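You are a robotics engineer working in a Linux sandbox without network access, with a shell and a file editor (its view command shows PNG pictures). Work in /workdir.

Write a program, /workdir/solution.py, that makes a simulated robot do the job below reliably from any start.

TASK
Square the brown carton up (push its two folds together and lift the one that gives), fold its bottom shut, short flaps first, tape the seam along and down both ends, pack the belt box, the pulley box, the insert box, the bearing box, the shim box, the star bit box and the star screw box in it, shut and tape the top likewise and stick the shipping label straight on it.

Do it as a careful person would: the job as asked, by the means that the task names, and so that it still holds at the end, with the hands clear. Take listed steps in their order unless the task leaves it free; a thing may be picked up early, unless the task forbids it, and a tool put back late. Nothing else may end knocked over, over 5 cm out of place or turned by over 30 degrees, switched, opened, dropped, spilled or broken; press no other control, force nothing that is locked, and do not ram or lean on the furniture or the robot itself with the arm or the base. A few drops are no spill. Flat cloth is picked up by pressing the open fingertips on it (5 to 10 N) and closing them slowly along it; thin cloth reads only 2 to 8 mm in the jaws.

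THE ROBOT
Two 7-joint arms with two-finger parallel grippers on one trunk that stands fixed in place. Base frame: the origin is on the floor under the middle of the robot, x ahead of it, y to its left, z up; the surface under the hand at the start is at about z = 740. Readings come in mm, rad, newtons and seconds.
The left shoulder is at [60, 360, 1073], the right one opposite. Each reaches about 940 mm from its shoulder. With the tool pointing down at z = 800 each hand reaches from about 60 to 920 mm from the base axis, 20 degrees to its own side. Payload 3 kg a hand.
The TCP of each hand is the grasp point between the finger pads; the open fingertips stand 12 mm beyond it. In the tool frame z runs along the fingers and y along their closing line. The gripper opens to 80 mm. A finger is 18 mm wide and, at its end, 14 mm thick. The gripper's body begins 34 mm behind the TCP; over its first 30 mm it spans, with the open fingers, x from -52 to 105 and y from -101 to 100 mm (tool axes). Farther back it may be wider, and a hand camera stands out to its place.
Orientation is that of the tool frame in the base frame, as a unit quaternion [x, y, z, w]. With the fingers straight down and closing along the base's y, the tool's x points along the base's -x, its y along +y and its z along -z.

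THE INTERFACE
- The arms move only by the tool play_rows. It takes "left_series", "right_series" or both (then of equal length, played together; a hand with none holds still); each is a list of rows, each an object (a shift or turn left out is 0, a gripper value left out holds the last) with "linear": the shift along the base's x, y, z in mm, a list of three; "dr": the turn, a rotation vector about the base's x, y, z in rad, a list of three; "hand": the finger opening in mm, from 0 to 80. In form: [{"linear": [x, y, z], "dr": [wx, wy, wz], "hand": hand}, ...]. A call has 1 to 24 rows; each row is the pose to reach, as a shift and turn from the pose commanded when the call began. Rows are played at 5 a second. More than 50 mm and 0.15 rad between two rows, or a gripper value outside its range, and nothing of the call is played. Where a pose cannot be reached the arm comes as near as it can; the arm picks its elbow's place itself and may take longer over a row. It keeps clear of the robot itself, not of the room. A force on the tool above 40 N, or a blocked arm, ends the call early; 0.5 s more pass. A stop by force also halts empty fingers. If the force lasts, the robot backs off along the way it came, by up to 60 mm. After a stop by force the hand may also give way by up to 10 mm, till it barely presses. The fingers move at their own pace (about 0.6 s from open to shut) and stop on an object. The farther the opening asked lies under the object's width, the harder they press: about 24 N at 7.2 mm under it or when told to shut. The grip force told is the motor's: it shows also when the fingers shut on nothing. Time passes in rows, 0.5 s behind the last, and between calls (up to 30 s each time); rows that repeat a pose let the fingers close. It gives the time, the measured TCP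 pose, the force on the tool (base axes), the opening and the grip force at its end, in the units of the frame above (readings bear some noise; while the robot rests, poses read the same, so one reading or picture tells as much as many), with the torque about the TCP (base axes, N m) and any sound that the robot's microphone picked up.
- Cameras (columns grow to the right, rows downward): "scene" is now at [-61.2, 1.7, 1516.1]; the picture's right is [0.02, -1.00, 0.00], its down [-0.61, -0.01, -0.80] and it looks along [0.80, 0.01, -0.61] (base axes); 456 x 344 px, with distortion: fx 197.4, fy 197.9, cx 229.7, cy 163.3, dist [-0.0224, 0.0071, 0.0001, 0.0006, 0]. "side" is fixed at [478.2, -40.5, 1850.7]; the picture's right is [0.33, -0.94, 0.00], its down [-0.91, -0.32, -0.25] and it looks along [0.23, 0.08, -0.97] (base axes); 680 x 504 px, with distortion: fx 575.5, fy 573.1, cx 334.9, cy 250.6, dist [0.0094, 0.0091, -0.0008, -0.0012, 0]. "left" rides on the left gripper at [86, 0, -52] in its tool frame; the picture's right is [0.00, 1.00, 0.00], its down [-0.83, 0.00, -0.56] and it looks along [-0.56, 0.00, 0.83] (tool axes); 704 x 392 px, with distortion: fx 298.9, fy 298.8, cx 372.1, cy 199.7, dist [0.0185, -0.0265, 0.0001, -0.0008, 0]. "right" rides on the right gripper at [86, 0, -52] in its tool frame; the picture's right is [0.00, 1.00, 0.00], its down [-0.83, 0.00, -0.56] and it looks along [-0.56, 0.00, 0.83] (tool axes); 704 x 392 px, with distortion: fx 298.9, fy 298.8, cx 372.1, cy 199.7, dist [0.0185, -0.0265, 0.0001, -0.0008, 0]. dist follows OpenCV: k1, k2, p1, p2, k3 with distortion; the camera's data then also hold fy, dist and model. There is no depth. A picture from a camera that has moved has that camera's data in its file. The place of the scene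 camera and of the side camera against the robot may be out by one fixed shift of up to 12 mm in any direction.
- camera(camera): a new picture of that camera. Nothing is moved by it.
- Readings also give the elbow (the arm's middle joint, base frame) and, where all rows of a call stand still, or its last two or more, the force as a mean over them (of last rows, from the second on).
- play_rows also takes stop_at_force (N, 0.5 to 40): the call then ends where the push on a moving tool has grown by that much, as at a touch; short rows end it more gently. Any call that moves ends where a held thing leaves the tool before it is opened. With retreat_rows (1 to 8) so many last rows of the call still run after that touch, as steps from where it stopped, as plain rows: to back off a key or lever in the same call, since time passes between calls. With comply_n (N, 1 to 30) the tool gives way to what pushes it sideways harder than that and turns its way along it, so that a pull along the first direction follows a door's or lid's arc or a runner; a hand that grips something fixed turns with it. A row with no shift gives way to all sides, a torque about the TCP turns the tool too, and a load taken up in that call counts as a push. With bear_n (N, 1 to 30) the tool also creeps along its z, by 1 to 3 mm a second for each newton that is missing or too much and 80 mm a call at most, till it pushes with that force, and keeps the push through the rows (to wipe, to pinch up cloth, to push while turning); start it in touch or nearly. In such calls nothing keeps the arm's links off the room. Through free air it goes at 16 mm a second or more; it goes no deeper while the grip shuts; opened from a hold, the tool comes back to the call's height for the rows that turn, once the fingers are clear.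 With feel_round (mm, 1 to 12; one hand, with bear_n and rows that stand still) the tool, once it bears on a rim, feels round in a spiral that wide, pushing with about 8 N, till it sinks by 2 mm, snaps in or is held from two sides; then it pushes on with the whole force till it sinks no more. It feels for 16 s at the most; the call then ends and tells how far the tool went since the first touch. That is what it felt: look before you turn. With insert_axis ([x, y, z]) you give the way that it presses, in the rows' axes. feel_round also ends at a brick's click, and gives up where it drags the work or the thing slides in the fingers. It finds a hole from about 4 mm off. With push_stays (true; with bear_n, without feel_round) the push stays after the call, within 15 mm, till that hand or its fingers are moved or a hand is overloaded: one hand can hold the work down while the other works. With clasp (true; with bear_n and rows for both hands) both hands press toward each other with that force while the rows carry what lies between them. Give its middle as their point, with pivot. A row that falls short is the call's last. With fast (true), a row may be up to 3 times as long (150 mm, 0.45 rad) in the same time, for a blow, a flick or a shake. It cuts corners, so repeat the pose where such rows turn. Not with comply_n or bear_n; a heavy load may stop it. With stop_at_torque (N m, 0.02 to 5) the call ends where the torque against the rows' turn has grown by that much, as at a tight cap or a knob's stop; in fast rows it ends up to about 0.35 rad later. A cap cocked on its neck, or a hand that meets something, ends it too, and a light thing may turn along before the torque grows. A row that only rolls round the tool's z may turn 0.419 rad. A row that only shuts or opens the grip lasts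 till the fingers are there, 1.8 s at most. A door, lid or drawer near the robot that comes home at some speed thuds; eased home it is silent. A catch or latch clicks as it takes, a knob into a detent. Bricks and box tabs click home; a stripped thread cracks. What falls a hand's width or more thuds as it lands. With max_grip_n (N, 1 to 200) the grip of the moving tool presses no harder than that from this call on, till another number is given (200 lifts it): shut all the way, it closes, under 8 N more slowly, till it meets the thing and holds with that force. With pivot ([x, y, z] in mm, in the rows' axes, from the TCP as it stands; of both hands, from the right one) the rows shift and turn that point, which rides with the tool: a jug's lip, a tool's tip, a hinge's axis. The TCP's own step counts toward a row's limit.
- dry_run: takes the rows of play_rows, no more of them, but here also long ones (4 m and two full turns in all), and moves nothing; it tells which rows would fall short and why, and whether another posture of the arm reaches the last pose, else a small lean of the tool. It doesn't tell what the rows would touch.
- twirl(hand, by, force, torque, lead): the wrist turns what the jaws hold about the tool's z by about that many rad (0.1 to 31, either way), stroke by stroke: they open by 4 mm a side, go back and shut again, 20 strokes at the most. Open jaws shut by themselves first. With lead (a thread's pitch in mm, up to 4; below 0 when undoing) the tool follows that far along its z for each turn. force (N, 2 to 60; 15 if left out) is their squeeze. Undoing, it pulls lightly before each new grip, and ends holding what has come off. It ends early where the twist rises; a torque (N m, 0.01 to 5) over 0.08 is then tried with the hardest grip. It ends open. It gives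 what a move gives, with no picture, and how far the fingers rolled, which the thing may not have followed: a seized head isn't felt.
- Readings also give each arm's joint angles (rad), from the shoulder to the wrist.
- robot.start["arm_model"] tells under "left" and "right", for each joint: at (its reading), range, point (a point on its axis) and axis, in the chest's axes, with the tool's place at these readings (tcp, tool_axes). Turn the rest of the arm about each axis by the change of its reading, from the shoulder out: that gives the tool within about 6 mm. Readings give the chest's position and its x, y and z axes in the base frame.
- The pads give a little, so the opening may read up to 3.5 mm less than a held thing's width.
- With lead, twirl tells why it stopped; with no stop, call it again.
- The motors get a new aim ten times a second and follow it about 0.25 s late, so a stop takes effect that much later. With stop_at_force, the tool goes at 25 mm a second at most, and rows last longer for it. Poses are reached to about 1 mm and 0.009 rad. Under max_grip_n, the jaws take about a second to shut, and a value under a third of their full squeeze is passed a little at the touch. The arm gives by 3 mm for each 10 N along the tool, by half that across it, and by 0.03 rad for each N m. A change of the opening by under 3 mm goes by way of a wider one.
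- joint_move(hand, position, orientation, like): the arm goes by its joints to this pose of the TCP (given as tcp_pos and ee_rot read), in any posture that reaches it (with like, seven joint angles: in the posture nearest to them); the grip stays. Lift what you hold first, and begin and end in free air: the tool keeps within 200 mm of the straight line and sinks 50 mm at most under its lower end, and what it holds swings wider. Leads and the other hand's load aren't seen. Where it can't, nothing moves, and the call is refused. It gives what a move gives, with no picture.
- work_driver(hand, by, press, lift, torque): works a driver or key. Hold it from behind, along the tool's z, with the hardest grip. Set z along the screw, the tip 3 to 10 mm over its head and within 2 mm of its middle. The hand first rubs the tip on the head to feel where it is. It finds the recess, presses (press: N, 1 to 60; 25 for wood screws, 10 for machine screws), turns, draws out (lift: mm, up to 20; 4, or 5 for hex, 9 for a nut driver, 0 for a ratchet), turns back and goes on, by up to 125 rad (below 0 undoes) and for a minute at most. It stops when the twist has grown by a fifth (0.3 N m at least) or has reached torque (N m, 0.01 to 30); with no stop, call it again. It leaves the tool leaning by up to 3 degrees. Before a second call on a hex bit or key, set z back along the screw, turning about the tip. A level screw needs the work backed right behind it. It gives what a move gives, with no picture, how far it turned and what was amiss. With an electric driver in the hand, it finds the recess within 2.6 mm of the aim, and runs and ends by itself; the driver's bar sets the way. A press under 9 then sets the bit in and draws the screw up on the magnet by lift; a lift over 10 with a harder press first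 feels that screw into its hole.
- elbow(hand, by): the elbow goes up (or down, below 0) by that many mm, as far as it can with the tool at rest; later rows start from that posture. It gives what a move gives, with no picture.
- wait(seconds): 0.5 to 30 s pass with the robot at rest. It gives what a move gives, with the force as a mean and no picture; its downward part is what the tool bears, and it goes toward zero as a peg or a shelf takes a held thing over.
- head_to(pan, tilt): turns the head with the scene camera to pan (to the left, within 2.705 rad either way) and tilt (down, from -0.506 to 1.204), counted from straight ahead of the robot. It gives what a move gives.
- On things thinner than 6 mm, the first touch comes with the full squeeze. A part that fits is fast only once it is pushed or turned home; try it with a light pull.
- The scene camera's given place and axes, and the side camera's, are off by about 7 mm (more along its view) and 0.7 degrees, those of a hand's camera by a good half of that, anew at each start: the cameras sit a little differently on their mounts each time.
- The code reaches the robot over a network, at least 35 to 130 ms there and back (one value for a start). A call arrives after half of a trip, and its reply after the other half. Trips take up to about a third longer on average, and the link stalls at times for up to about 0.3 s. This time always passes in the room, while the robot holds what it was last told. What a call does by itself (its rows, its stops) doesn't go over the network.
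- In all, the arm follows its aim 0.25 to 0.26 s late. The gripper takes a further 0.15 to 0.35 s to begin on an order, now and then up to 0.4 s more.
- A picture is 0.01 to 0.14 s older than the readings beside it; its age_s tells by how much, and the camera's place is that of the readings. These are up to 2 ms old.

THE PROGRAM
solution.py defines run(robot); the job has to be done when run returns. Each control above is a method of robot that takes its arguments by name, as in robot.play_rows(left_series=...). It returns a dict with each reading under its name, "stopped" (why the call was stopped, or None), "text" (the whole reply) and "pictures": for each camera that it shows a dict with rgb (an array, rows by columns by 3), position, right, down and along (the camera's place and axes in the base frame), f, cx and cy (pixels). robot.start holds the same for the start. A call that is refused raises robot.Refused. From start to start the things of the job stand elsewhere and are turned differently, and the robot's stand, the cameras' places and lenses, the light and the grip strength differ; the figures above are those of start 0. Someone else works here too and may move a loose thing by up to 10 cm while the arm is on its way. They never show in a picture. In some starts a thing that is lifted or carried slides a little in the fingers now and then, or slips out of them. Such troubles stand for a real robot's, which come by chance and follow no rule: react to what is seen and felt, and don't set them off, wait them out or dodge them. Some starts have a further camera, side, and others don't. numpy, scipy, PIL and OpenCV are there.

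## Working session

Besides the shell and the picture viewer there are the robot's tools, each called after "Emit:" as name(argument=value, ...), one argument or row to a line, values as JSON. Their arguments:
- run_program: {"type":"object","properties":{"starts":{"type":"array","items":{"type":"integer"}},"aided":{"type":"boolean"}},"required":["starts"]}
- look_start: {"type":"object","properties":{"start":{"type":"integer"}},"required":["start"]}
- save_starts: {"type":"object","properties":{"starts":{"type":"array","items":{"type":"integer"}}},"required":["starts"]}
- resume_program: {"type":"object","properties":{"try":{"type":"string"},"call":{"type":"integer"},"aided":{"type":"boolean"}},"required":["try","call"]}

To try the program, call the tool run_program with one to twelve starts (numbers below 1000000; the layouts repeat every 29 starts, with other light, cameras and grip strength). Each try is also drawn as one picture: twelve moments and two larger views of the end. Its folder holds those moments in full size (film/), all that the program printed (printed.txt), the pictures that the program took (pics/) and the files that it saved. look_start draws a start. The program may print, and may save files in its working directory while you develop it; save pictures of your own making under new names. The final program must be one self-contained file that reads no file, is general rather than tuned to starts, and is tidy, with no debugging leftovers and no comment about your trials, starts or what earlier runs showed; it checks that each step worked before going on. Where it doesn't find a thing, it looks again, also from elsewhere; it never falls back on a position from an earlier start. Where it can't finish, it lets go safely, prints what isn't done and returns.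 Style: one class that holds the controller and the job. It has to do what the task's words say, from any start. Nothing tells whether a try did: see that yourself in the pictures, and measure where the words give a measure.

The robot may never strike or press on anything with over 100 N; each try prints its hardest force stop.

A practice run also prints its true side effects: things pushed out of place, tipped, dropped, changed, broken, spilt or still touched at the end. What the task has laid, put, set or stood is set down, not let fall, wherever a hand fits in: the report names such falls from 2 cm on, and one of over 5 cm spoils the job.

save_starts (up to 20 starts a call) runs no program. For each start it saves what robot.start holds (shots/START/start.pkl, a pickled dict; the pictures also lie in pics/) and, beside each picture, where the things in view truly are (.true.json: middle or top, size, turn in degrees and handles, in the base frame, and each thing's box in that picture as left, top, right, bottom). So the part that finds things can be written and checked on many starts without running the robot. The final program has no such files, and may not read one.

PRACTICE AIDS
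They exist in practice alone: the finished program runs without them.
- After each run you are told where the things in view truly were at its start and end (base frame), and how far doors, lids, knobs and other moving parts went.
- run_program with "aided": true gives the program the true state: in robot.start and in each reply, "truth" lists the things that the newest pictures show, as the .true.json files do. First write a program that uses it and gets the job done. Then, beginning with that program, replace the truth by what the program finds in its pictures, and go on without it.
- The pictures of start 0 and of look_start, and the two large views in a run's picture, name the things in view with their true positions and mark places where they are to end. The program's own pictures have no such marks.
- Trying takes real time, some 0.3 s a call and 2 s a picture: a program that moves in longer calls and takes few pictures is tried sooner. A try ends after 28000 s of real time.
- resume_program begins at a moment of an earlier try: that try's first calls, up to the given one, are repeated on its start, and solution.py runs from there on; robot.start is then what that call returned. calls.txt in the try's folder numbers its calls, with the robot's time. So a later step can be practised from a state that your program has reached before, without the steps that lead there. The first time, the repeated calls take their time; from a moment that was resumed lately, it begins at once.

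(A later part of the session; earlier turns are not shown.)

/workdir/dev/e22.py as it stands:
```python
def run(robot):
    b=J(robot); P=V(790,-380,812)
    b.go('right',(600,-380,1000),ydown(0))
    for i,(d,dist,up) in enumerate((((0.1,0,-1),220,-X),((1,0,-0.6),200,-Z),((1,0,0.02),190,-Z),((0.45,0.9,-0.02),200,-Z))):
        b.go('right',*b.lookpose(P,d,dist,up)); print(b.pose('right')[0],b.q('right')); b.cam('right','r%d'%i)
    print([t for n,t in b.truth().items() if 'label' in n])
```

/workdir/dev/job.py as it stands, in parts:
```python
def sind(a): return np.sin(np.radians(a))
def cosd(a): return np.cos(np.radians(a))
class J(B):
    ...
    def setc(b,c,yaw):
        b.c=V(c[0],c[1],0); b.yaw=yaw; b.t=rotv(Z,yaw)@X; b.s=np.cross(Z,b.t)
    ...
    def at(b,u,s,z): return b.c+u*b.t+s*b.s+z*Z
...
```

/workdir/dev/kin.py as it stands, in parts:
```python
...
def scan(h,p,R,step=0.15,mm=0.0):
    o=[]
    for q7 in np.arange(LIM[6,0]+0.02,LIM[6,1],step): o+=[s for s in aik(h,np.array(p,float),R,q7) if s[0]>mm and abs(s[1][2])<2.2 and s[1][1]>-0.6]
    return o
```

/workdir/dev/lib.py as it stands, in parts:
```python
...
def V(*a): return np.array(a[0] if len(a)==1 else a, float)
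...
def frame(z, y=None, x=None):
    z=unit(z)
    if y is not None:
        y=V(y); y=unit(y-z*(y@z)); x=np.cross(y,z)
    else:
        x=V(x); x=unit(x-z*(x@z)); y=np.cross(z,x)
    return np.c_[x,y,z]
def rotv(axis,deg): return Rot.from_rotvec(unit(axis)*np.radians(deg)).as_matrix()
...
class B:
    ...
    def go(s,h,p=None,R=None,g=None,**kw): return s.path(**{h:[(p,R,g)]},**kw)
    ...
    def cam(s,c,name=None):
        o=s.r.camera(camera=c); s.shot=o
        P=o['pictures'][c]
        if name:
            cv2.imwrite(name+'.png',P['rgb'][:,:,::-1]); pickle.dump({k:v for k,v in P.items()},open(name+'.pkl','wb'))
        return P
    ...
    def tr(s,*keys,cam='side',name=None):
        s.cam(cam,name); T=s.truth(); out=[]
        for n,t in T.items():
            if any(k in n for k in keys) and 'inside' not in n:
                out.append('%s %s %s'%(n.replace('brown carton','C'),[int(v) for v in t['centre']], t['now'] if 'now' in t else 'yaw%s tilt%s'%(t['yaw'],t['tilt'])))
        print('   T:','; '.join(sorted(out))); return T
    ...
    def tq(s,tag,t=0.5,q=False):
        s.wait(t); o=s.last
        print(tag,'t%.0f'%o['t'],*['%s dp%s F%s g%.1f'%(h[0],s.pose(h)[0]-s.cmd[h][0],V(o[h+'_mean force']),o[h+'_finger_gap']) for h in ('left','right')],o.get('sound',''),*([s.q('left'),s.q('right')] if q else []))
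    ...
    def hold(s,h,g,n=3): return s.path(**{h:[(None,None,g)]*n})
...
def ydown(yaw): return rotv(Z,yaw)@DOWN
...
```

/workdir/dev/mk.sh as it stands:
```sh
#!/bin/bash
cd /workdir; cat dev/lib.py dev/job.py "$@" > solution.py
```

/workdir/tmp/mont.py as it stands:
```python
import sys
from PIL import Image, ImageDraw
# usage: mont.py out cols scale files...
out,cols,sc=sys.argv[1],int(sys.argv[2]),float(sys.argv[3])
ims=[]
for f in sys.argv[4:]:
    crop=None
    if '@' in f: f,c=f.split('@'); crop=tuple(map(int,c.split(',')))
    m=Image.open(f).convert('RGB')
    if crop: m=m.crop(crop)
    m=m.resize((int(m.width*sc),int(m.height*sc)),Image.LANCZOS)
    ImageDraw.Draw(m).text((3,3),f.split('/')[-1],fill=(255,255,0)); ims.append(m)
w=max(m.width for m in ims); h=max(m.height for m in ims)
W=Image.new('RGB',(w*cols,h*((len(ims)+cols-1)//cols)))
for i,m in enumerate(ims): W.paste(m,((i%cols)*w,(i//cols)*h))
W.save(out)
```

View /workdir/tmp/m.png

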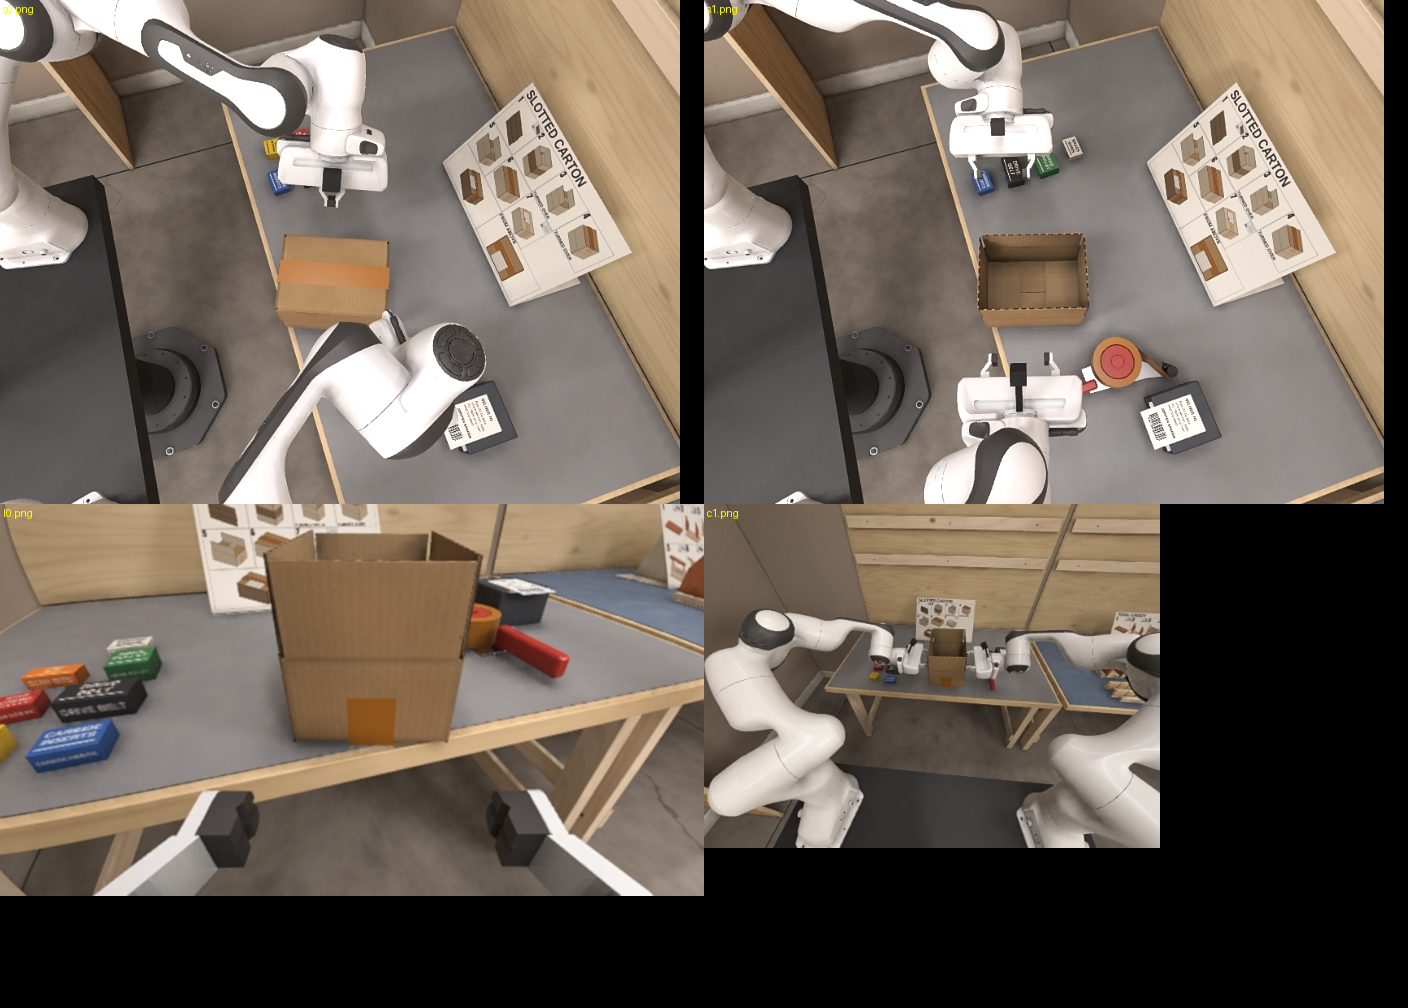

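```bash
cd /workdir; sed -i 's/((0.1,0,-1),220,-X)/((0.7,0,-1),200,-Z)/' dev/e22.py; dev/mk.sh dev/e22.py; cat > tmp/last.sh <<'E'
#!/bin/bash
ls -d /workdir/runs/* | tail -1
E
chmod +x tmp/last.sh
```

```text
(no output)
```

Emit:
resume_program(
  try="035_start5",
  call=181,
  aided=true,
)

```text
start 5: the program crashed; ended at 317 s after 8 calls; force stops 0; side effects: none; picture: runs/038_start5/film.png
truly, at the start (base frame, mm): brown carton middle [725.0, 130.0, 742.0], turned -90.0 degrees; belt box middle [710.0, 320.0, 754.0], turned -92.0 degrees; brown carton inside top [680.0, 130.0, 823.0], turned -90.0 degrees; pulley box middle [800.0, 310.0, 755.0], turned -86.0 degrees; insert box middle [625.0, 315.0, 751.0], turned -87.0 degrees; bearing box middle [640.0, 415.0, 754.0], turned -95.0 degrees; shim box middle [885.0, 340.0, 750.0], turned -88.0 degrees; star bit box middle [805.0, 415.0, 750.0], turned -94.0 degrees; star screw box middle [725.0, 420.0, 751.0], turned -84.0 degrees; shipping label middle [845.0, -380.0, 815.0], turned -90.0 degrees; brown carton back bottom flap middle [634.0, -30.0, 751.0], turned to 0.0 degrees (shut 90.0, open 0.0); brown carton back wall middle [725.0, -30.0, 751.0], turned to 178.0 degrees (shut 90.0, open 0.0); brown carton front bottom flap middle [634.0, 130.0, 742.0], turned to 0.0 degrees (shut 90.0, open 0.0); brown carton left bottom flap middle [638.0, 160.0, 748.0], turned to 0.0 degrees (shut 90.0, open 0.0); brown carton left wall middle [725.0, 160.0, 748.0], turned to 2.0 degrees (shut 90.0, open 0.0); red tape gun middle [744.0, -241.0, 769.0], turned 2.0 degrees
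truly, at the end (base frame, mm): brown carton middle [637.0, -98.0, 871.0], turned -22.0 degrees; belt box middle [710.0, 320.0, 754.0], turned -92.0 degrees; brown carton inside top [668.0, -22.0, 916.0], turned -22.0 degrees; pulley box middle [800.0, 310.0, 755.0], turned -86.0 degrees; insert box middle [625.0, 315.0, 751.0], turned -87.0 degrees; bearing box middle [640.0, 415.0, 754.0], turned -95.0 degrees; shim box middle [885.0, 340.0, 750.0], turned -88.0 degrees; star bit box middle [805.0, 415.0, 750.0], turned -94.0 degrees; star screw box middle [725.0, 420.0, 751.0], turned -84.0 degrees; shipping label middle [845.0, -380.0, 815.0], turned -90.0 degrees; label feeder middle [871.0, -380.0, 777.0], turned -90.0 degrees; red tape gun middle [748.0, -241.0, 769.0], turned 2.0 degrees; brown carton back bottom flap middle [683.0, 16.0, 922.0], turned to 90.1 degrees (shut 90.0, open 0.0); brown carton back wall middle [699.0, 54.0, 871.0], turned to 90.1 degrees (shut 90.0, open 0.0); brown carton left bottom flap middle [602.0, 5.0, 918.0], turned to 89.8 degrees (shut 90.0, open 0.0); brown carton left wall middle [564.0, 20.0, 871.0], turned to 89.9 degrees (shut 90.0, open 0.0)
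truly, parts that move: brown carton back bottom flap turns from 90 (shut) to 0 (open) degrees: 0 at the start, 0 to 90.1 on the way, 90.1 at the end; brown carton back wall turns from 90 (shut) to 0 (open) degrees: 178 at the start, 90.1 to 178 on the way, 90.1 at the end; brown carton front bottom flap turns from 90 (shut) to 0 (open) degrees: 0 at the start, 0 to 90.1 on the way, 90.1 at the end; brown carton left bottom flap turns from 90 (shut) to 0 (open) degrees: 0 at the start, 0 to 89.8 on the way, 89.8 at the end; brown carton left wall turns from 90 (shut) to 0 (open) degrees: 2 at the start, 2 to 89.9 on the way, 89.9 at the end; brown carton right bottom flap turns from 90 (shut) to 0 (open) degrees: 89.8 at the start, 89.8 to 89.8 on the way, 89.8 at the end
[ 760.  -378.5  923.3] [-0.69, 0.82, 0.86, 1.54, -0.68, 1.08, 0.34]
[ 716.4 -380.5  902.8] [-0.83, 0.61, 0.77, 2.03, -1.02, 0.36, 0.67]
[ 688.2 -380.4  848.7] [-1.11, 0.92, 1.01, 2.1, -2.81, 0.52, 2.06]
  off right [-19.7  32.9  -2.5]
  TXT ['right hand out of reach, approached as far as the arm can: row 6 (row 6: joint 5, 6 at its end (1 is at the shoulder); short by 9.0 mm and 0.087 rad)']
[-0.98, 0.27, 1.25, 2.01, -0.3, 1.06, -1.56] [-0.94, 1.24, 0.83, 1.3, -2.79, -0.57, 1.44]
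reach
```

```bash
cd /workdir; rm tmp/m.png; python3 tmp/mont.py tmp/m.png 2 1 $(tmp/last.sh)/r?.png
```

```text
(no output)
```

View /workdir/tmp/m.png

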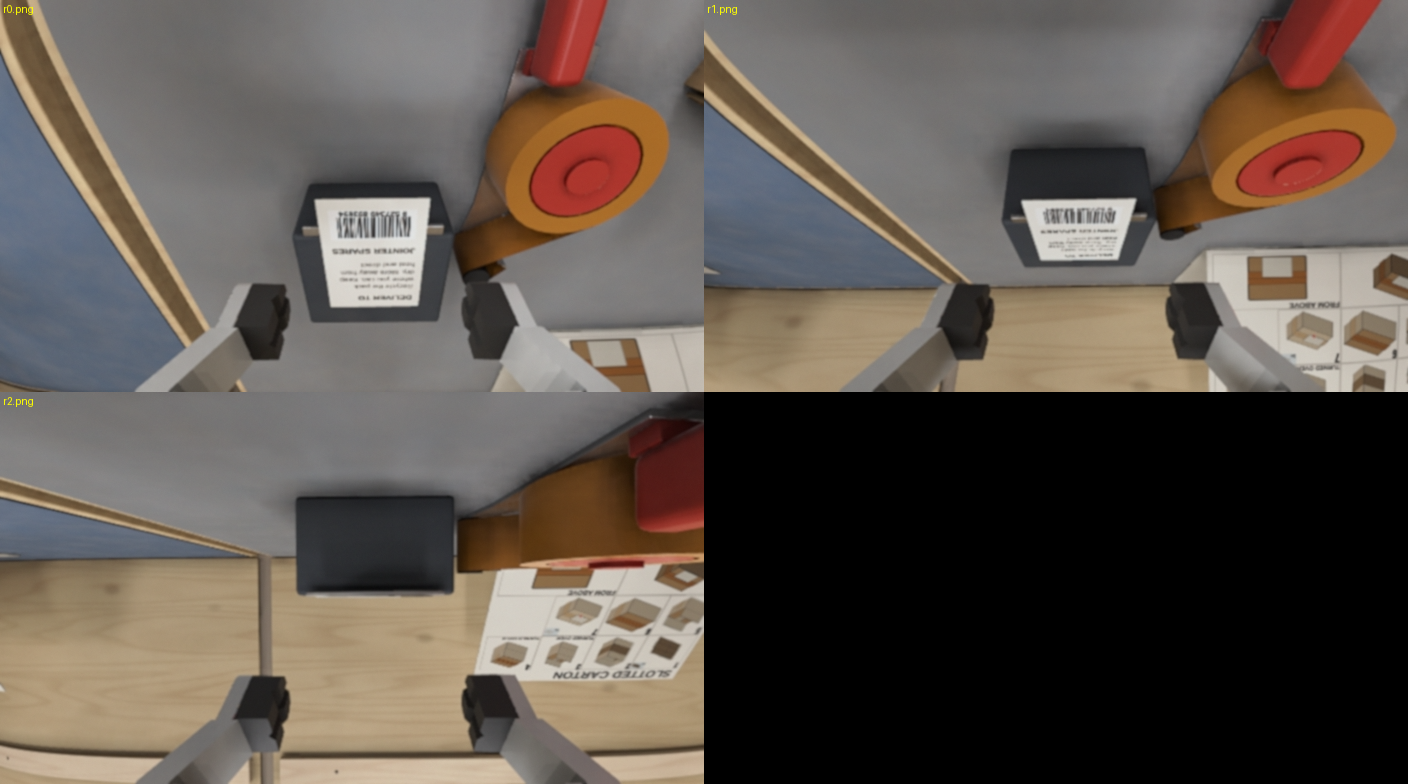

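```bash
cd /workdir; cat > tmp/k5.py <<'E'
exec(open('tmp/k2.py').read().split("def gpose")[0]); exec(open('dev/job.py').read())
for sg in (1,-1):
  for nm,p,yaw,dip in (('pick',(795,-380,822),0,35),('pick4',(680,-420,822),-28,35),('put',(570,-10,870),-17,35),('put',(570,-10,870),-17,60),('put',(570,-10,945),-22,35)):
    f=rotv(Z,yaw)@V(cosd(dip),0,-sind(dip)); R=frame(f,x=rotv(Z,yaw)@Y*sg)
    S=[s for s in scan('right',p,R,0.15) if abs(s[2][1])>200 and s[2][2]>1050 and s[1][1]>0]
    S.sort(key=lambda s:-min(s[0],s[1][3]-0.5)); print(sg,nm,*[('%.2f'%s[0],s[1],s[2].round()) for s in S[:2]])
E
python3 tmp/k5.py | sed 's/array//g'
cat > dev/e23.py <<'E'
def run(robot):
    b=J(robot); f=V(cosd(35),0,-sind(35)); R=frame(f,x=-Y); P=V(795,-380,822)
    b.go('right',(680,-380,1000),ydown(90),30); b.go('right',(720,-380,900),R); b.go('right',P-40*X); b.tq('pre',q=True); b.cam('right','r0')
    b.go('right',P,stop_at_force=2); b.tq('in'); b.cam('right','r1'); b.hold('right',0); b.tq('grip'); b.cam('right','r2'); b.tr('label')
    for d in (5,15,30,60,100):
        b.go('right',P+d*V(-0.7,0,0.7),step=8); b.tq(d); b.tr('label',cam='right',name='q%d'%d)
    b.cam('side','s0'); b.cam('scene','c0')
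E
dev/mk.sh dev/e23.py
```

```text
1 pick ('0.28', ([-1.  ,  1.33,  1.07,  1.69, -2.58,  0.49, -3.18]), ([ 292., -587., 1112.])) ('0.27', ([-1.07,  1.45,  1.17,  1.72, -2.58,  0.56, -3.33]), ([ 279., -602., 1078.]))
1 pick4 ('0.46', ([-0.37,  0.56,  0.3 ,  2.11, -2.4 ,  0.62, -2.13]), ([ 289., -422., 1298.])) ('0.46', ([-0.05,  0.55, -0.02,  2.08, -2.4 ,  0.51, -1.98]), ([ 294., -373., 1300.]))
1 put ('0.86', ([-0.22,  0.84,  1.08,  2.13, -2.  ,  1.34, -2.43]), ([ 331., -347., 1255.])) ('0.52', ([-0.4 ,  1.2 ,  1.31,  2.16, -2.25,  1.64, -2.58]), ([ 370., -404., 1167.]))
1 put ('0.77', ([ 0.49,  0.44,  0.15,  2.08, -1.07,  0.54, -2.88]), ([ 239., -251., 1324.])) ('0.62', ([ 0.93,  0.45, -0.32,  2.11, -0.81,  0.4 , -3.03]), ([ 205., -207., 1323.]))
1 put ('0.68', ([-0.4 ,  1.05,  1.42,  2.14, -2.03,  1.67, -2.58]), ([ 350., -395., 1220.])) ('0.32', ([-0.44,  1.41,  1.55,  2.17, -2.3 ,  1.93, -2.73]), ([ 377., -419., 1123.]))
-1 pick ('0.28', ([-1.  ,  1.32,  1.07,  1.69, -2.58,  0.49, -0.03]), ([ 292., -586., 1113.])) ('0.28', ([-1.06,  1.45,  1.16,  1.72, -2.58,  0.56, -0.18]), ([ 280., -601., 1080.]))
-1 pick4 ('0.46', ([-0.35,  0.56,  0.29,  2.11, -2.4 ,  0.61,  1.02]), ([ 289., -419., 1298.])) ('0.46', ([-0.03,  0.55, -0.04,  2.08, -2.41,  0.51,  1.17]), ([ 295., -370., 1300.]))
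-1 put ('0.88', ([-0.21,  0.82,  1.06,  2.13, -1.99,  1.32,  0.72]), ([ 327., -342., 1260.])) ('0.54', ([-0.39,  1.19,  1.3 ,  2.16, -2.23,  1.63,  0.57]), ([ 369., -402., 1171.]))
-1 put ('0.96', ([ 0.46,  0.45,  0.18,  2.08, -1.09,  0.55,  0.27]), ([ 241., -254., 1323.])) ('0.93', ([ 0.92,  0.45, -0.3 ,  2.11, -0.82,  0.41,  0.12]), ([ 206., -209., 1323.]))
-1 put ('0.71', ([-0.4 ,  1.02,  1.4 ,  2.14, -2.01,  1.65,  0.57]), ([ 347., -393., 1226.])) ('0.34', ([-0.44,  1.39,  1.55,  2.17, -2.29,  1.92,  0.42]), ([ 377., -419., 1128.]))
```

Emit:
resume_program(
  try="035_start5",
  call=181,
  aided=true,
)

```text
start 5: the program ran to its end; ended at 331 s after 29 calls; force stops 0; side effects: pk label is still touched; picture: runs/039_start5/film.png
truly, at the start (base frame, mm): brown carton middle [725.0, 130.0, 742.0], turned -90.0 degrees; belt box middle [710.0, 320.0, 754.0], turned -92.0 degrees; brown carton inside top [680.0, 130.0, 823.0], turned -90.0 degrees; pulley box middle [800.0, 310.0, 755.0], turned -86.0 degrees; insert box middle [625.0, 315.0, 751.0], turned -87.0 degrees; bearing box middle [640.0, 415.0, 754.0], turned -95.0 degrees; shim box middle [885.0, 340.0, 750.0], turned -88.0 degrees; star bit box middle [805.0, 415.0, 750.0], turned -94.0 degrees; star screw box middle [725.0, 420.0, 751.0], turned -84.0 degrees; shipping label middle [845.0, -380.0, 815.0], turned -90.0 degrees; brown carton back bottom flap middle [634.0, -30.0, 751.0], turned to 0.0 degrees (shut 90.0, open 0.0); brown carton back wall middle [725.0, -30.0, 751.0], turned to 178.0 degrees (shut 90.0, open 0.0); brown carton front bottom flap middle [634.0, 130.0, 742.0], turned to 0.0 degrees (shut 90.0, open 0.0); brown carton left bottom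 flap middle [638.0, 160.0, 748.0], turned to 0.0 degrees (shut 90.0, open 0.0); brown carton left wall middle [725.0, 160.0, 748.0], turned to 2.0 degrees (shut 90.0, open 0.0); red tape gun middle [744.0, -241.0, 769.0], turned 2.0 degrees
truly, at the end (base frame, mm): brown carton middle [637.0, -98.0, 871.0], turned -22.0 degrees; belt box middle [710.0, 320.0, 754.0], turned -92.0 degrees; brown carton inside top [668.0, -22.0, 916.0], turned -22.0 degrees; pulley box middle [800.0, 310.0, 755.0], turned -86.0 degrees; insert box middle [625.0, 315.0, 751.0], turned -87.0 degrees; bearing box middle [640.0, 415.0, 754.0], turned -95.0 degrees; shim box middle [885.0, 340.0, 750.0], turned -88.0 degrees; star bit box middle [805.0, 415.0, 750.0], turned -94.0 degrees; star screw box middle [725.0, 420.0, 751.0], turned -84.0 degrees; shipping label middle [765.0, -380.0, 853.0], turned -90.0 degrees; label feeder middle [871.0, -380.0, 777.0], turned -90.0 degrees; red tape gun middle [748.0, -241.0, 769.0], turned 2.0 degrees; brown carton back bottom flap middle [683.0, 16.0, 922.0], turned to 90.1 degrees (shut 90.0, open 0.0); brown carton back wall middle [699.0, 54.0, 871.0], turned to 90.1 degrees (shut 90.0, open 0.0); brown carton left bottom flap middle [602.0, 5.0, 918.0], turned to 89.8 degrees (shut 90.0, open 0.0); brown carton left wall middle [564.0, 20.0, 871.0], turned to 89.9 degrees (shut 90.0, open 0.0)
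truly, parts that move: brown carton back bottom flap turns from 90 (shut) to 0 (open) degrees: 0 at the start, 0 to 90.1 on the way, 90.1 at the end; brown carton back wall turns from 90 (shut) to 0 (open) degrees: 178 at the start, 90.1 to 178 on the way, 90.1 at the end; brown carton front bottom flap turns from 90 (shut) to 0 (open) degrees: 0 at the start, 0 to 90.1 on the way, 90.1 at the end; brown carton left bottom flap turns from 90 (shut) to 0 (open) degrees: 0 at the start, 0 to 89.8 on the way, 89.8 at the end; brown carton left wall turns from 90 (shut) to 0 (open) degrees: 2 at the start, 2 to 89.9 on the way, 89.9 at the end; brown carton right bottom flap turns from 90 (shut) to 0 (open) degrees: 89.8 at the start, 89.8 to 89.8 on the way, 89.8 at the end
pre t313 l dp[-0.2 -0.2  0.3] F[-0.1  0.1  0.1] g0.2 r dp[-1.2 -0.5  0.6] F[-0.3 -0.1  0.1] g30.0  [-0.98, 0.28, 1.25, 2.01, -0.3, 1.06, -1.56] [-1.0, 1.13, 0.98, 1.84, -2.67, 0.47, 0.22]
in t317 l dp[-0.2 -0.2  0.3] F[-0.  -0.2 -0.2] g0.2 r dp[-0.1  0.1 -1.6] F[ 0.1 -0.2  0.1] g30.0 
grip t319 l dp[-0.9  0.2  0.6] F[ 0.1 -0.  -0.3] g0.2 r dp[ 1.3  0.2 10.7] F[-1.5  0.1 22.8] g1.2 
   T: label feeder [872, -380, 777] yaw-90.0 tilt0; shipping label [848, -380, 825] yaw-90.0 tilt0
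5 t321 l dp[-0.5  0.2  0.3] F[ 0.1 -0.3  0.1] g0.2 r dp[4.9 0.2 7.3] F[10.5  2.  15.3] g0.6 
   T: label feeder [872, -380, 777] yaw-90.0 tilt0; shipping label [848, -380, 825] yaw-90.0 tilt0
15 t323 l dp[-0.4  0.   0.3] F[-0.1 -0.  -0.1] g0.2 r dp[ 0.5 -0.1  2.6] F[2.5 0.3 5.6] g0.3 
   T: label feeder [871, -380, 777] yaw-90.0 tilt0; shipping label [831, -380, 836] yaw-90.0 tilt35
30 t326 l dp[-0.1  0.1  0.3] F[-0.   0.   0.1] g0.2 r dp[-0.7 -0.6  0. ] F[-0.6  0.   0.4] g0.3 
   T: label feeder [871, -380, 777] yaw-90.0 tilt0; shipping label [825, -380, 829] yaw-90.0 tilt10
60 t328 l dp[-0.1  0.1  0.3] F[-0.1 -0.2  0.1] g0.2 r dp[-0.9  0.1 -0.2] F[-0.3  0.2  0.1] g0.3 
   T: label feeder [871, -380, 777] yaw-90.0 tilt0; shipping label [801, -380, 840] yaw-90.0 tilt26
100 t331 l dp[-0.1  0.1  0.3] F[-0.1  0.2  0. ] g0.2 r dp[ 0.5  0.2 -0.4] F[-0.  -0.1 -0.1] g0.3 
   T: label feeder [871, -380, 777] yaw-90.0 tilt0; shipping label [765, -380, 853] yaw-90.0 tilt47
```

```bash
cd /workdir; rm tmp/m.png; d=$(tmp/last.sh); python3 tmp/mont.py tmp/m.png 2 1 $d/r1.png $d/r2.png $d/q15.png $d/q30.png $d/q60.png $d/q100.png
```

```text
(no output)
```

View /workdir/tmp/m.png

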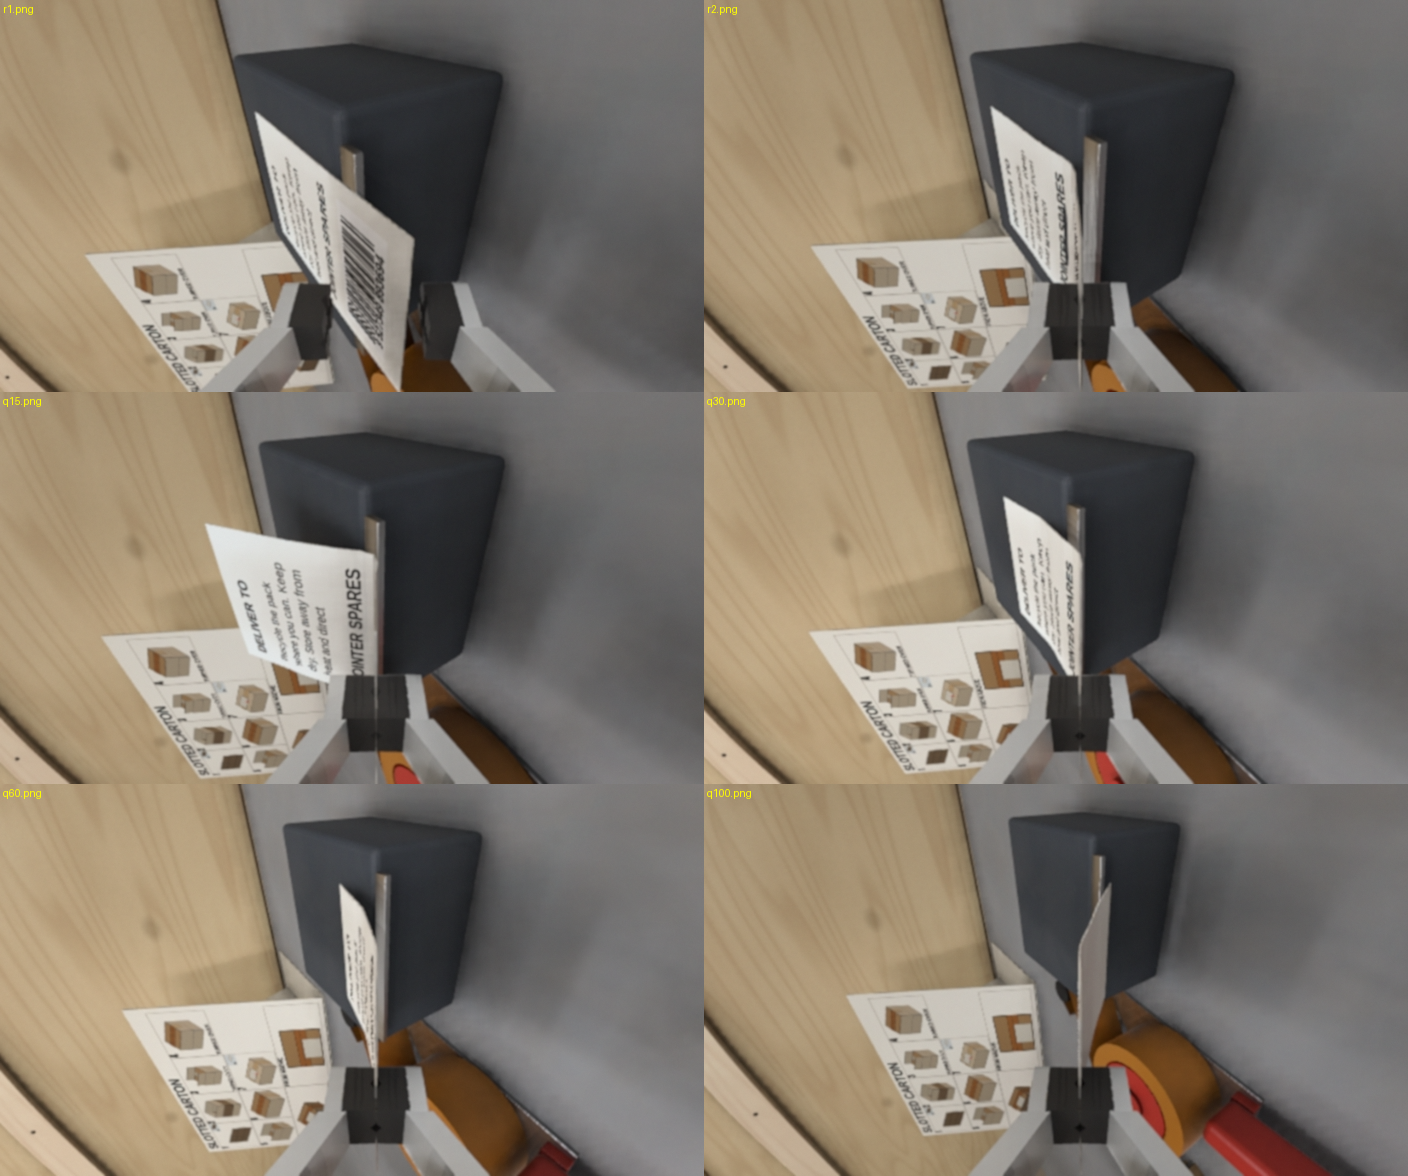

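```bash
cd /workdir; cat > dev/e24.py <<'E'
def run(robot):
    b=J(robot); b.setc((668,-22),-22); top=925; t,s=b.t,b.s
    f=V(cosd(38),0,-sind(38)); R=frame(f,x=-Y); P=V(826,-380,816)-33*f
    b.go('right',(680,-380,1000),ydown(90),54); b.go('right',(720,-380,900),R); b.go('right',P-40*X); b.tq('pre',q=True)
    b.go('right',P,stop_at_force=2); b.tq('in'); b.hold('right',0); b.tq('grip'); b.cam('right','r0'); b.tr('label')
    for d in (10,30,100):
        b.go('right',P+d*V(-0.5,0,0.85),step=8); b.tq(d); b.tr('label',cam='right')
    def lp(dip,hz,u=None):
        f=t*cosd(dip)-Z*sind(dip)
        u=57-np.sqrt(76**2-min(hz,70)**2)
        return b.at(u,40,top+hz)-33*f,frame(f,x=-s)
    b.go('right',(660,-250,1050)); b.go('right',lp(35,54)[0]+Z*50,lp(35,54)[1]); b.tq('over',q=True); b.cam('right','r1')
    for dip,hz in ((35,54),(38,45),(45,35),(52,22),(60,10),(65,2)):
        b.go('right',*lp(dip,hz),step=6); b.tq(hz); b.tr('shipping',cam='right',name='h%d'%hz)
    b.hold('right',16); b.tq('open'); b.cam('right','r2')
    p,R=b.cmd['right']
    for d in (10,25,50): b.go('right',p-d*R[:,2]-0.3*d*t,step=5); b.tq(d); b.tr('shipping',cam='right',name='w%d'%d)
    b.go('right',p+V(-60,-100,100)); b.tr('shipping',name='s0'); b.cam('right','r3')
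E
dev/mk.sh dev/e24.py
```

```text
(no output)
```

Emit:
resume_program(
  try="035_start5",
  call=181,
  aided=true,
)

```text
start 5: the program ran to its end; ended at 357 s after 56 calls; force stops 0; side effects: none; picture: runs/040_start5/film.png
truly, at the start (base frame, mm): brown carton middle [725.0, 130.0, 742.0], turned -90.0 degrees; belt box middle [710.0, 320.0, 754.0], turned -92.0 degrees; brown carton inside top [680.0, 130.0, 823.0], turned -90.0 degrees; pulley box middle [800.0, 310.0, 755.0], turned -86.0 degrees; insert box middle [625.0, 315.0, 751.0], turned -87.0 degrees; bearing box middle [640.0, 415.0, 754.0], turned -95.0 degrees; shim box middle [885.0, 340.0, 750.0], turned -88.0 degrees; star bit box middle [805.0, 415.0, 750.0], turned -94.0 degrees; star screw box middle [725.0, 420.0, 751.0], turned -84.0 degrees; shipping label middle [845.0, -380.0, 815.0], turned -90.0 degrees; brown carton back bottom flap middle [634.0, -30.0, 751.0], turned to 0.0 degrees (shut 90.0, open 0.0); brown carton back wall middle [725.0, -30.0, 751.0], turned to 178.0 degrees (shut 90.0, open 0.0); brown carton front bottom flap middle [634.0, 130.0, 742.0], turned to 0.0 degrees (shut 90.0, open 0.0); brown carton left bottom flap middle [638.0, 160.0, 748.0], turned to 0.0 degrees (shut 90.0, open 0.0); brown carton left wall middle [725.0, 160.0, 748.0], turned to 2.0 degrees (shut 90.0, open 0.0); red tape gun middle [744.0, -241.0, 769.0], turned 2.0 degrees
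truly, at the end (base frame, mm): brown carton middle [616.0, 5.0, 871.0], turned -16.0 degrees; belt box middle [710.0, 320.0, 754.0], turned -92.0 degrees; brown carton inside top [638.0, 83.0, 916.0], turned -16.0 degrees; pulley box middle [800.0, 310.0, 755.0], turned -86.0 degrees; insert box middle [625.0, 315.0, 751.0], turned -87.0 degrees; bearing box middle [640.0, 415.0, 754.0], turned -95.0 degrees; shim box middle [885.0, 340.0, 750.0], turned -88.0 degrees; star bit box middle [805.0, 415.0, 750.0], turned -94.0 degrees; star screw box middle [725.0, 420.0, 751.0], turned -84.0 degrees; shipping label middle [653.0, 120.0, 924.0], turned -106.0 degrees; brown carton back bottom flap middle [650.0, 123.0, 922.0], turned to 90.0 degrees (shut 90.0, open 0.0); brown carton front bottom flap middle [627.0, 44.0, 922.0], turned to 90.0 degrees (shut 90.0, open 0.0); brown carton back wall middle [661.0, 162.0, 871.0], turned to 90.1 degrees (shut 90.0, open 0.0); brown carton left bottom flap middle [570.0, 103.0, 918.0], turned to 89.7 degrees (shut 90.0, open 0.0); brown carton right bottom flap middle [707.0, 64.0, 918.0], turned to 89.7 degrees (shut 90.0, open 0.0); brown carton left wall middle [531.0, 114.0, 871.0], turned to 89.9 degrees (shut 90.0, open 0.0)
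truly, parts that move: brown carton back bottom flap turns from 90 (shut) to 0 (open) degrees: 0 at the start, 0 to 90.1 on the way, 90 at the end; brown carton back wall turns from 90 (shut) to 0 (open) degrees: 178 at the start, 90.1 to 178 on the way, 90.1 at the end; brown carton front bottom flap turns from 90 (shut) to 0 (open) degrees: 0 at the start, 0 to 90.1 on the way, 90 at the end; brown carton left bottom flap turns from 90 (shut) to 0 (open) degrees: 0 at the start, 0 to 89.8 on the way, 89.7 at the end; brown carton left wall turns from 90 (shut) to 0 (open) degrees: 2 at the start, 2 to 89.9 on the way, 89.9 at the end; brown carton right bottom flap turns from 90 (shut) to 0 (open) degrees: 89.8 at the start, 89.7 to 89.8 on the way, 89.7 at the end; brown carton right wall turns from 90 (shut) to 0 (open) degrees: 89.9 at the start, 89.9 to 89.9 on the way, 89.9 at the end
dp[ 0.9  1.7 -2.9] F[ 0.1 -0.2  0.2] g54.0 
grip t318 l dp[-0.7 -0.2  0.7] F[-0.3  0.4 -0.1] g0.2 r dp[2.7 2.5 1.8] F[3.1 0.3 9. ] g0.5 
   T: label feeder [871, -380, 777] yaw-90.0 tilt0; shipping label [850, -380, 838] yaw-90.0 tilt39
10 t320 l dp[-0.5 -0.3  0.6] F[-0.1 -0.1 -0.1] g0.2 r dp[ 0.2  0.3 -2.7] F[ 1.5  0.1 -0.2] g0.4 
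   T: label feeder [871, -380, 777] yaw-90.0 tilt0; shipping label [850, -383, 828] yaw-91.0 tilt3
30 t322 l dp[-0.5 -0.3  0.6] F[-0.  -0.1  0.2] g0.2 r dp[-0.7  1.1 -1.6] F[-0.1 -0.   0. ] g0.4 
   T: label feeder [871, -380, 777] yaw-90.0 tilt0; shipping label [837, -382, 837] yaw-91.0 tilt22
100 t326 l dp[-0.5 -0.3  0.6] F[ 0.1  0.3 -0.1] g0.2 r dp[-1.5 -0.2 -0.8] F[-0. -0.  0.] g0.4 
   T: label feeder [871, -380, 777] yaw-90.0 tilt0; shipping label [789, -383, 878] yaw-91.0 tilt50
over t331 l dp[-0.4 -0.5  0.7] F[ 0.1  0.  -0.1] g0.2 r dp[ 0.8  1.1 -1. ] F[-0.1 -0.1  0. ] g0.4  [-0.98, 0.27, 1.25, 2.01, -0.3, 1.06, -1.56] [-0.14, 0.67, 1.08, 1.76, -1.66, 1.29, 0.36]
54 t334 l dp[-0.4 -0.2  0.7] F[-0.1  0.1  0.1] g0.2 r dp[-2.   0.6 -1.4] F[ 0.1 -0.4 -0.1] g0.4 
   T: shipping label [701, 5, 960] yaw-112.0 tilt41
45 t336 l dp[-0.5  0.2  0.5] F[ 0.5 -0.2 -0.1] g0.2 r dp[-0.8  1.3 -0.1] F[-0.1  0.1 -0.2] g0.4 
   T: shipping label [698, 7, 956] yaw-113.0 tilt35
35 t338 l dp[-0.4  0.   0.5] F[0.2 0.1 0. ] g0.2 r dp[-1.9 -0.2 -1.4] F[-0.2 -0.  -0.2] g0.4 
   T: shipping label [695, 7, 952] yaw-112.0 tilt30
22 t341 l dp[-0.5  0.1  0.5] F[0.1 0.1 0. ] g0.2 r dp[-0.6  1.3 -0.4] F[ 0.   0.  -0.2] g0.4 
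   T: shipping label [694, 9, 947] yaw-112.0 tilt23
10 t343 l dp[-0.5  0.1  0.5] F[-0.2 -0.2  0.2] g0.2 r dp[-1.8  0.6 -0.4] F[-0.3  0.3  0. ] g0.4 
   T: shipping label [693, 8, 943] yaw-112.0 tilt4
2 t345 l dp[-0.6  0.   0.6] F[ 0.   0.  -0.1] g0.2 r dp[-1.   1.1  3.6] F[-1.1 -0.5  7.8] g0.4 
   T: shipping label [694, 9, 941] yaw-113.0 tilt0
open t348 l dp[-0.4  0.1  0.5] F[-0.  -0.2 -0.1] g0.2 r dp[-0.8  0.7  3.7] F[ 0.  -0.2 -0.3] g16.2 
10 t350 l dp[-0.5  0.1  0.5] F[ 0.  -0.2  0.1] g0.2 r dp[-1.9 -0.2 -1. ] F[-0.3 -0.2  0.3] g16.2 
   T: shipping label [681, 16, 942] yaw-108.0 tilt0
25 t353 l dp[-0.5  0.1  0.5] F[ 0.1  0.1 -0.2] g0.2 r dp[-0.3  1.6 -0.4] F[0.1 0.3 0.1] g16.2 
   T: shipping label [671, 27, 954] yaw-105.0 tilt6
50 t356 l dp[-0.4  0.   0.5] F[ 0.1 -0.2  0.1] g0.2 r dp[-2.  -0.7 -0.6] F[ 0.1  0.1 -0.5] g16.2 
   T: shipping label [653, 120, 924] yaw-106.0 tilt0
   T: shipping label [653, 120, 924] yaw-106.0 tilt0
```

```bash
cd /workdir; rm tmp/m.png; d=$(tmp/last.sh); python3 tmp/mont.py tmp/m.png 3 0.66 $d/r0.png $d/r1.png $d/h45.png $d/h22.png $d/h2.png $d/r2.png $d/w10.png $d/w25.png $d/w50.png $d/r3.png $d/s0.png@0,100,680,490
```

```text
(no output)
```

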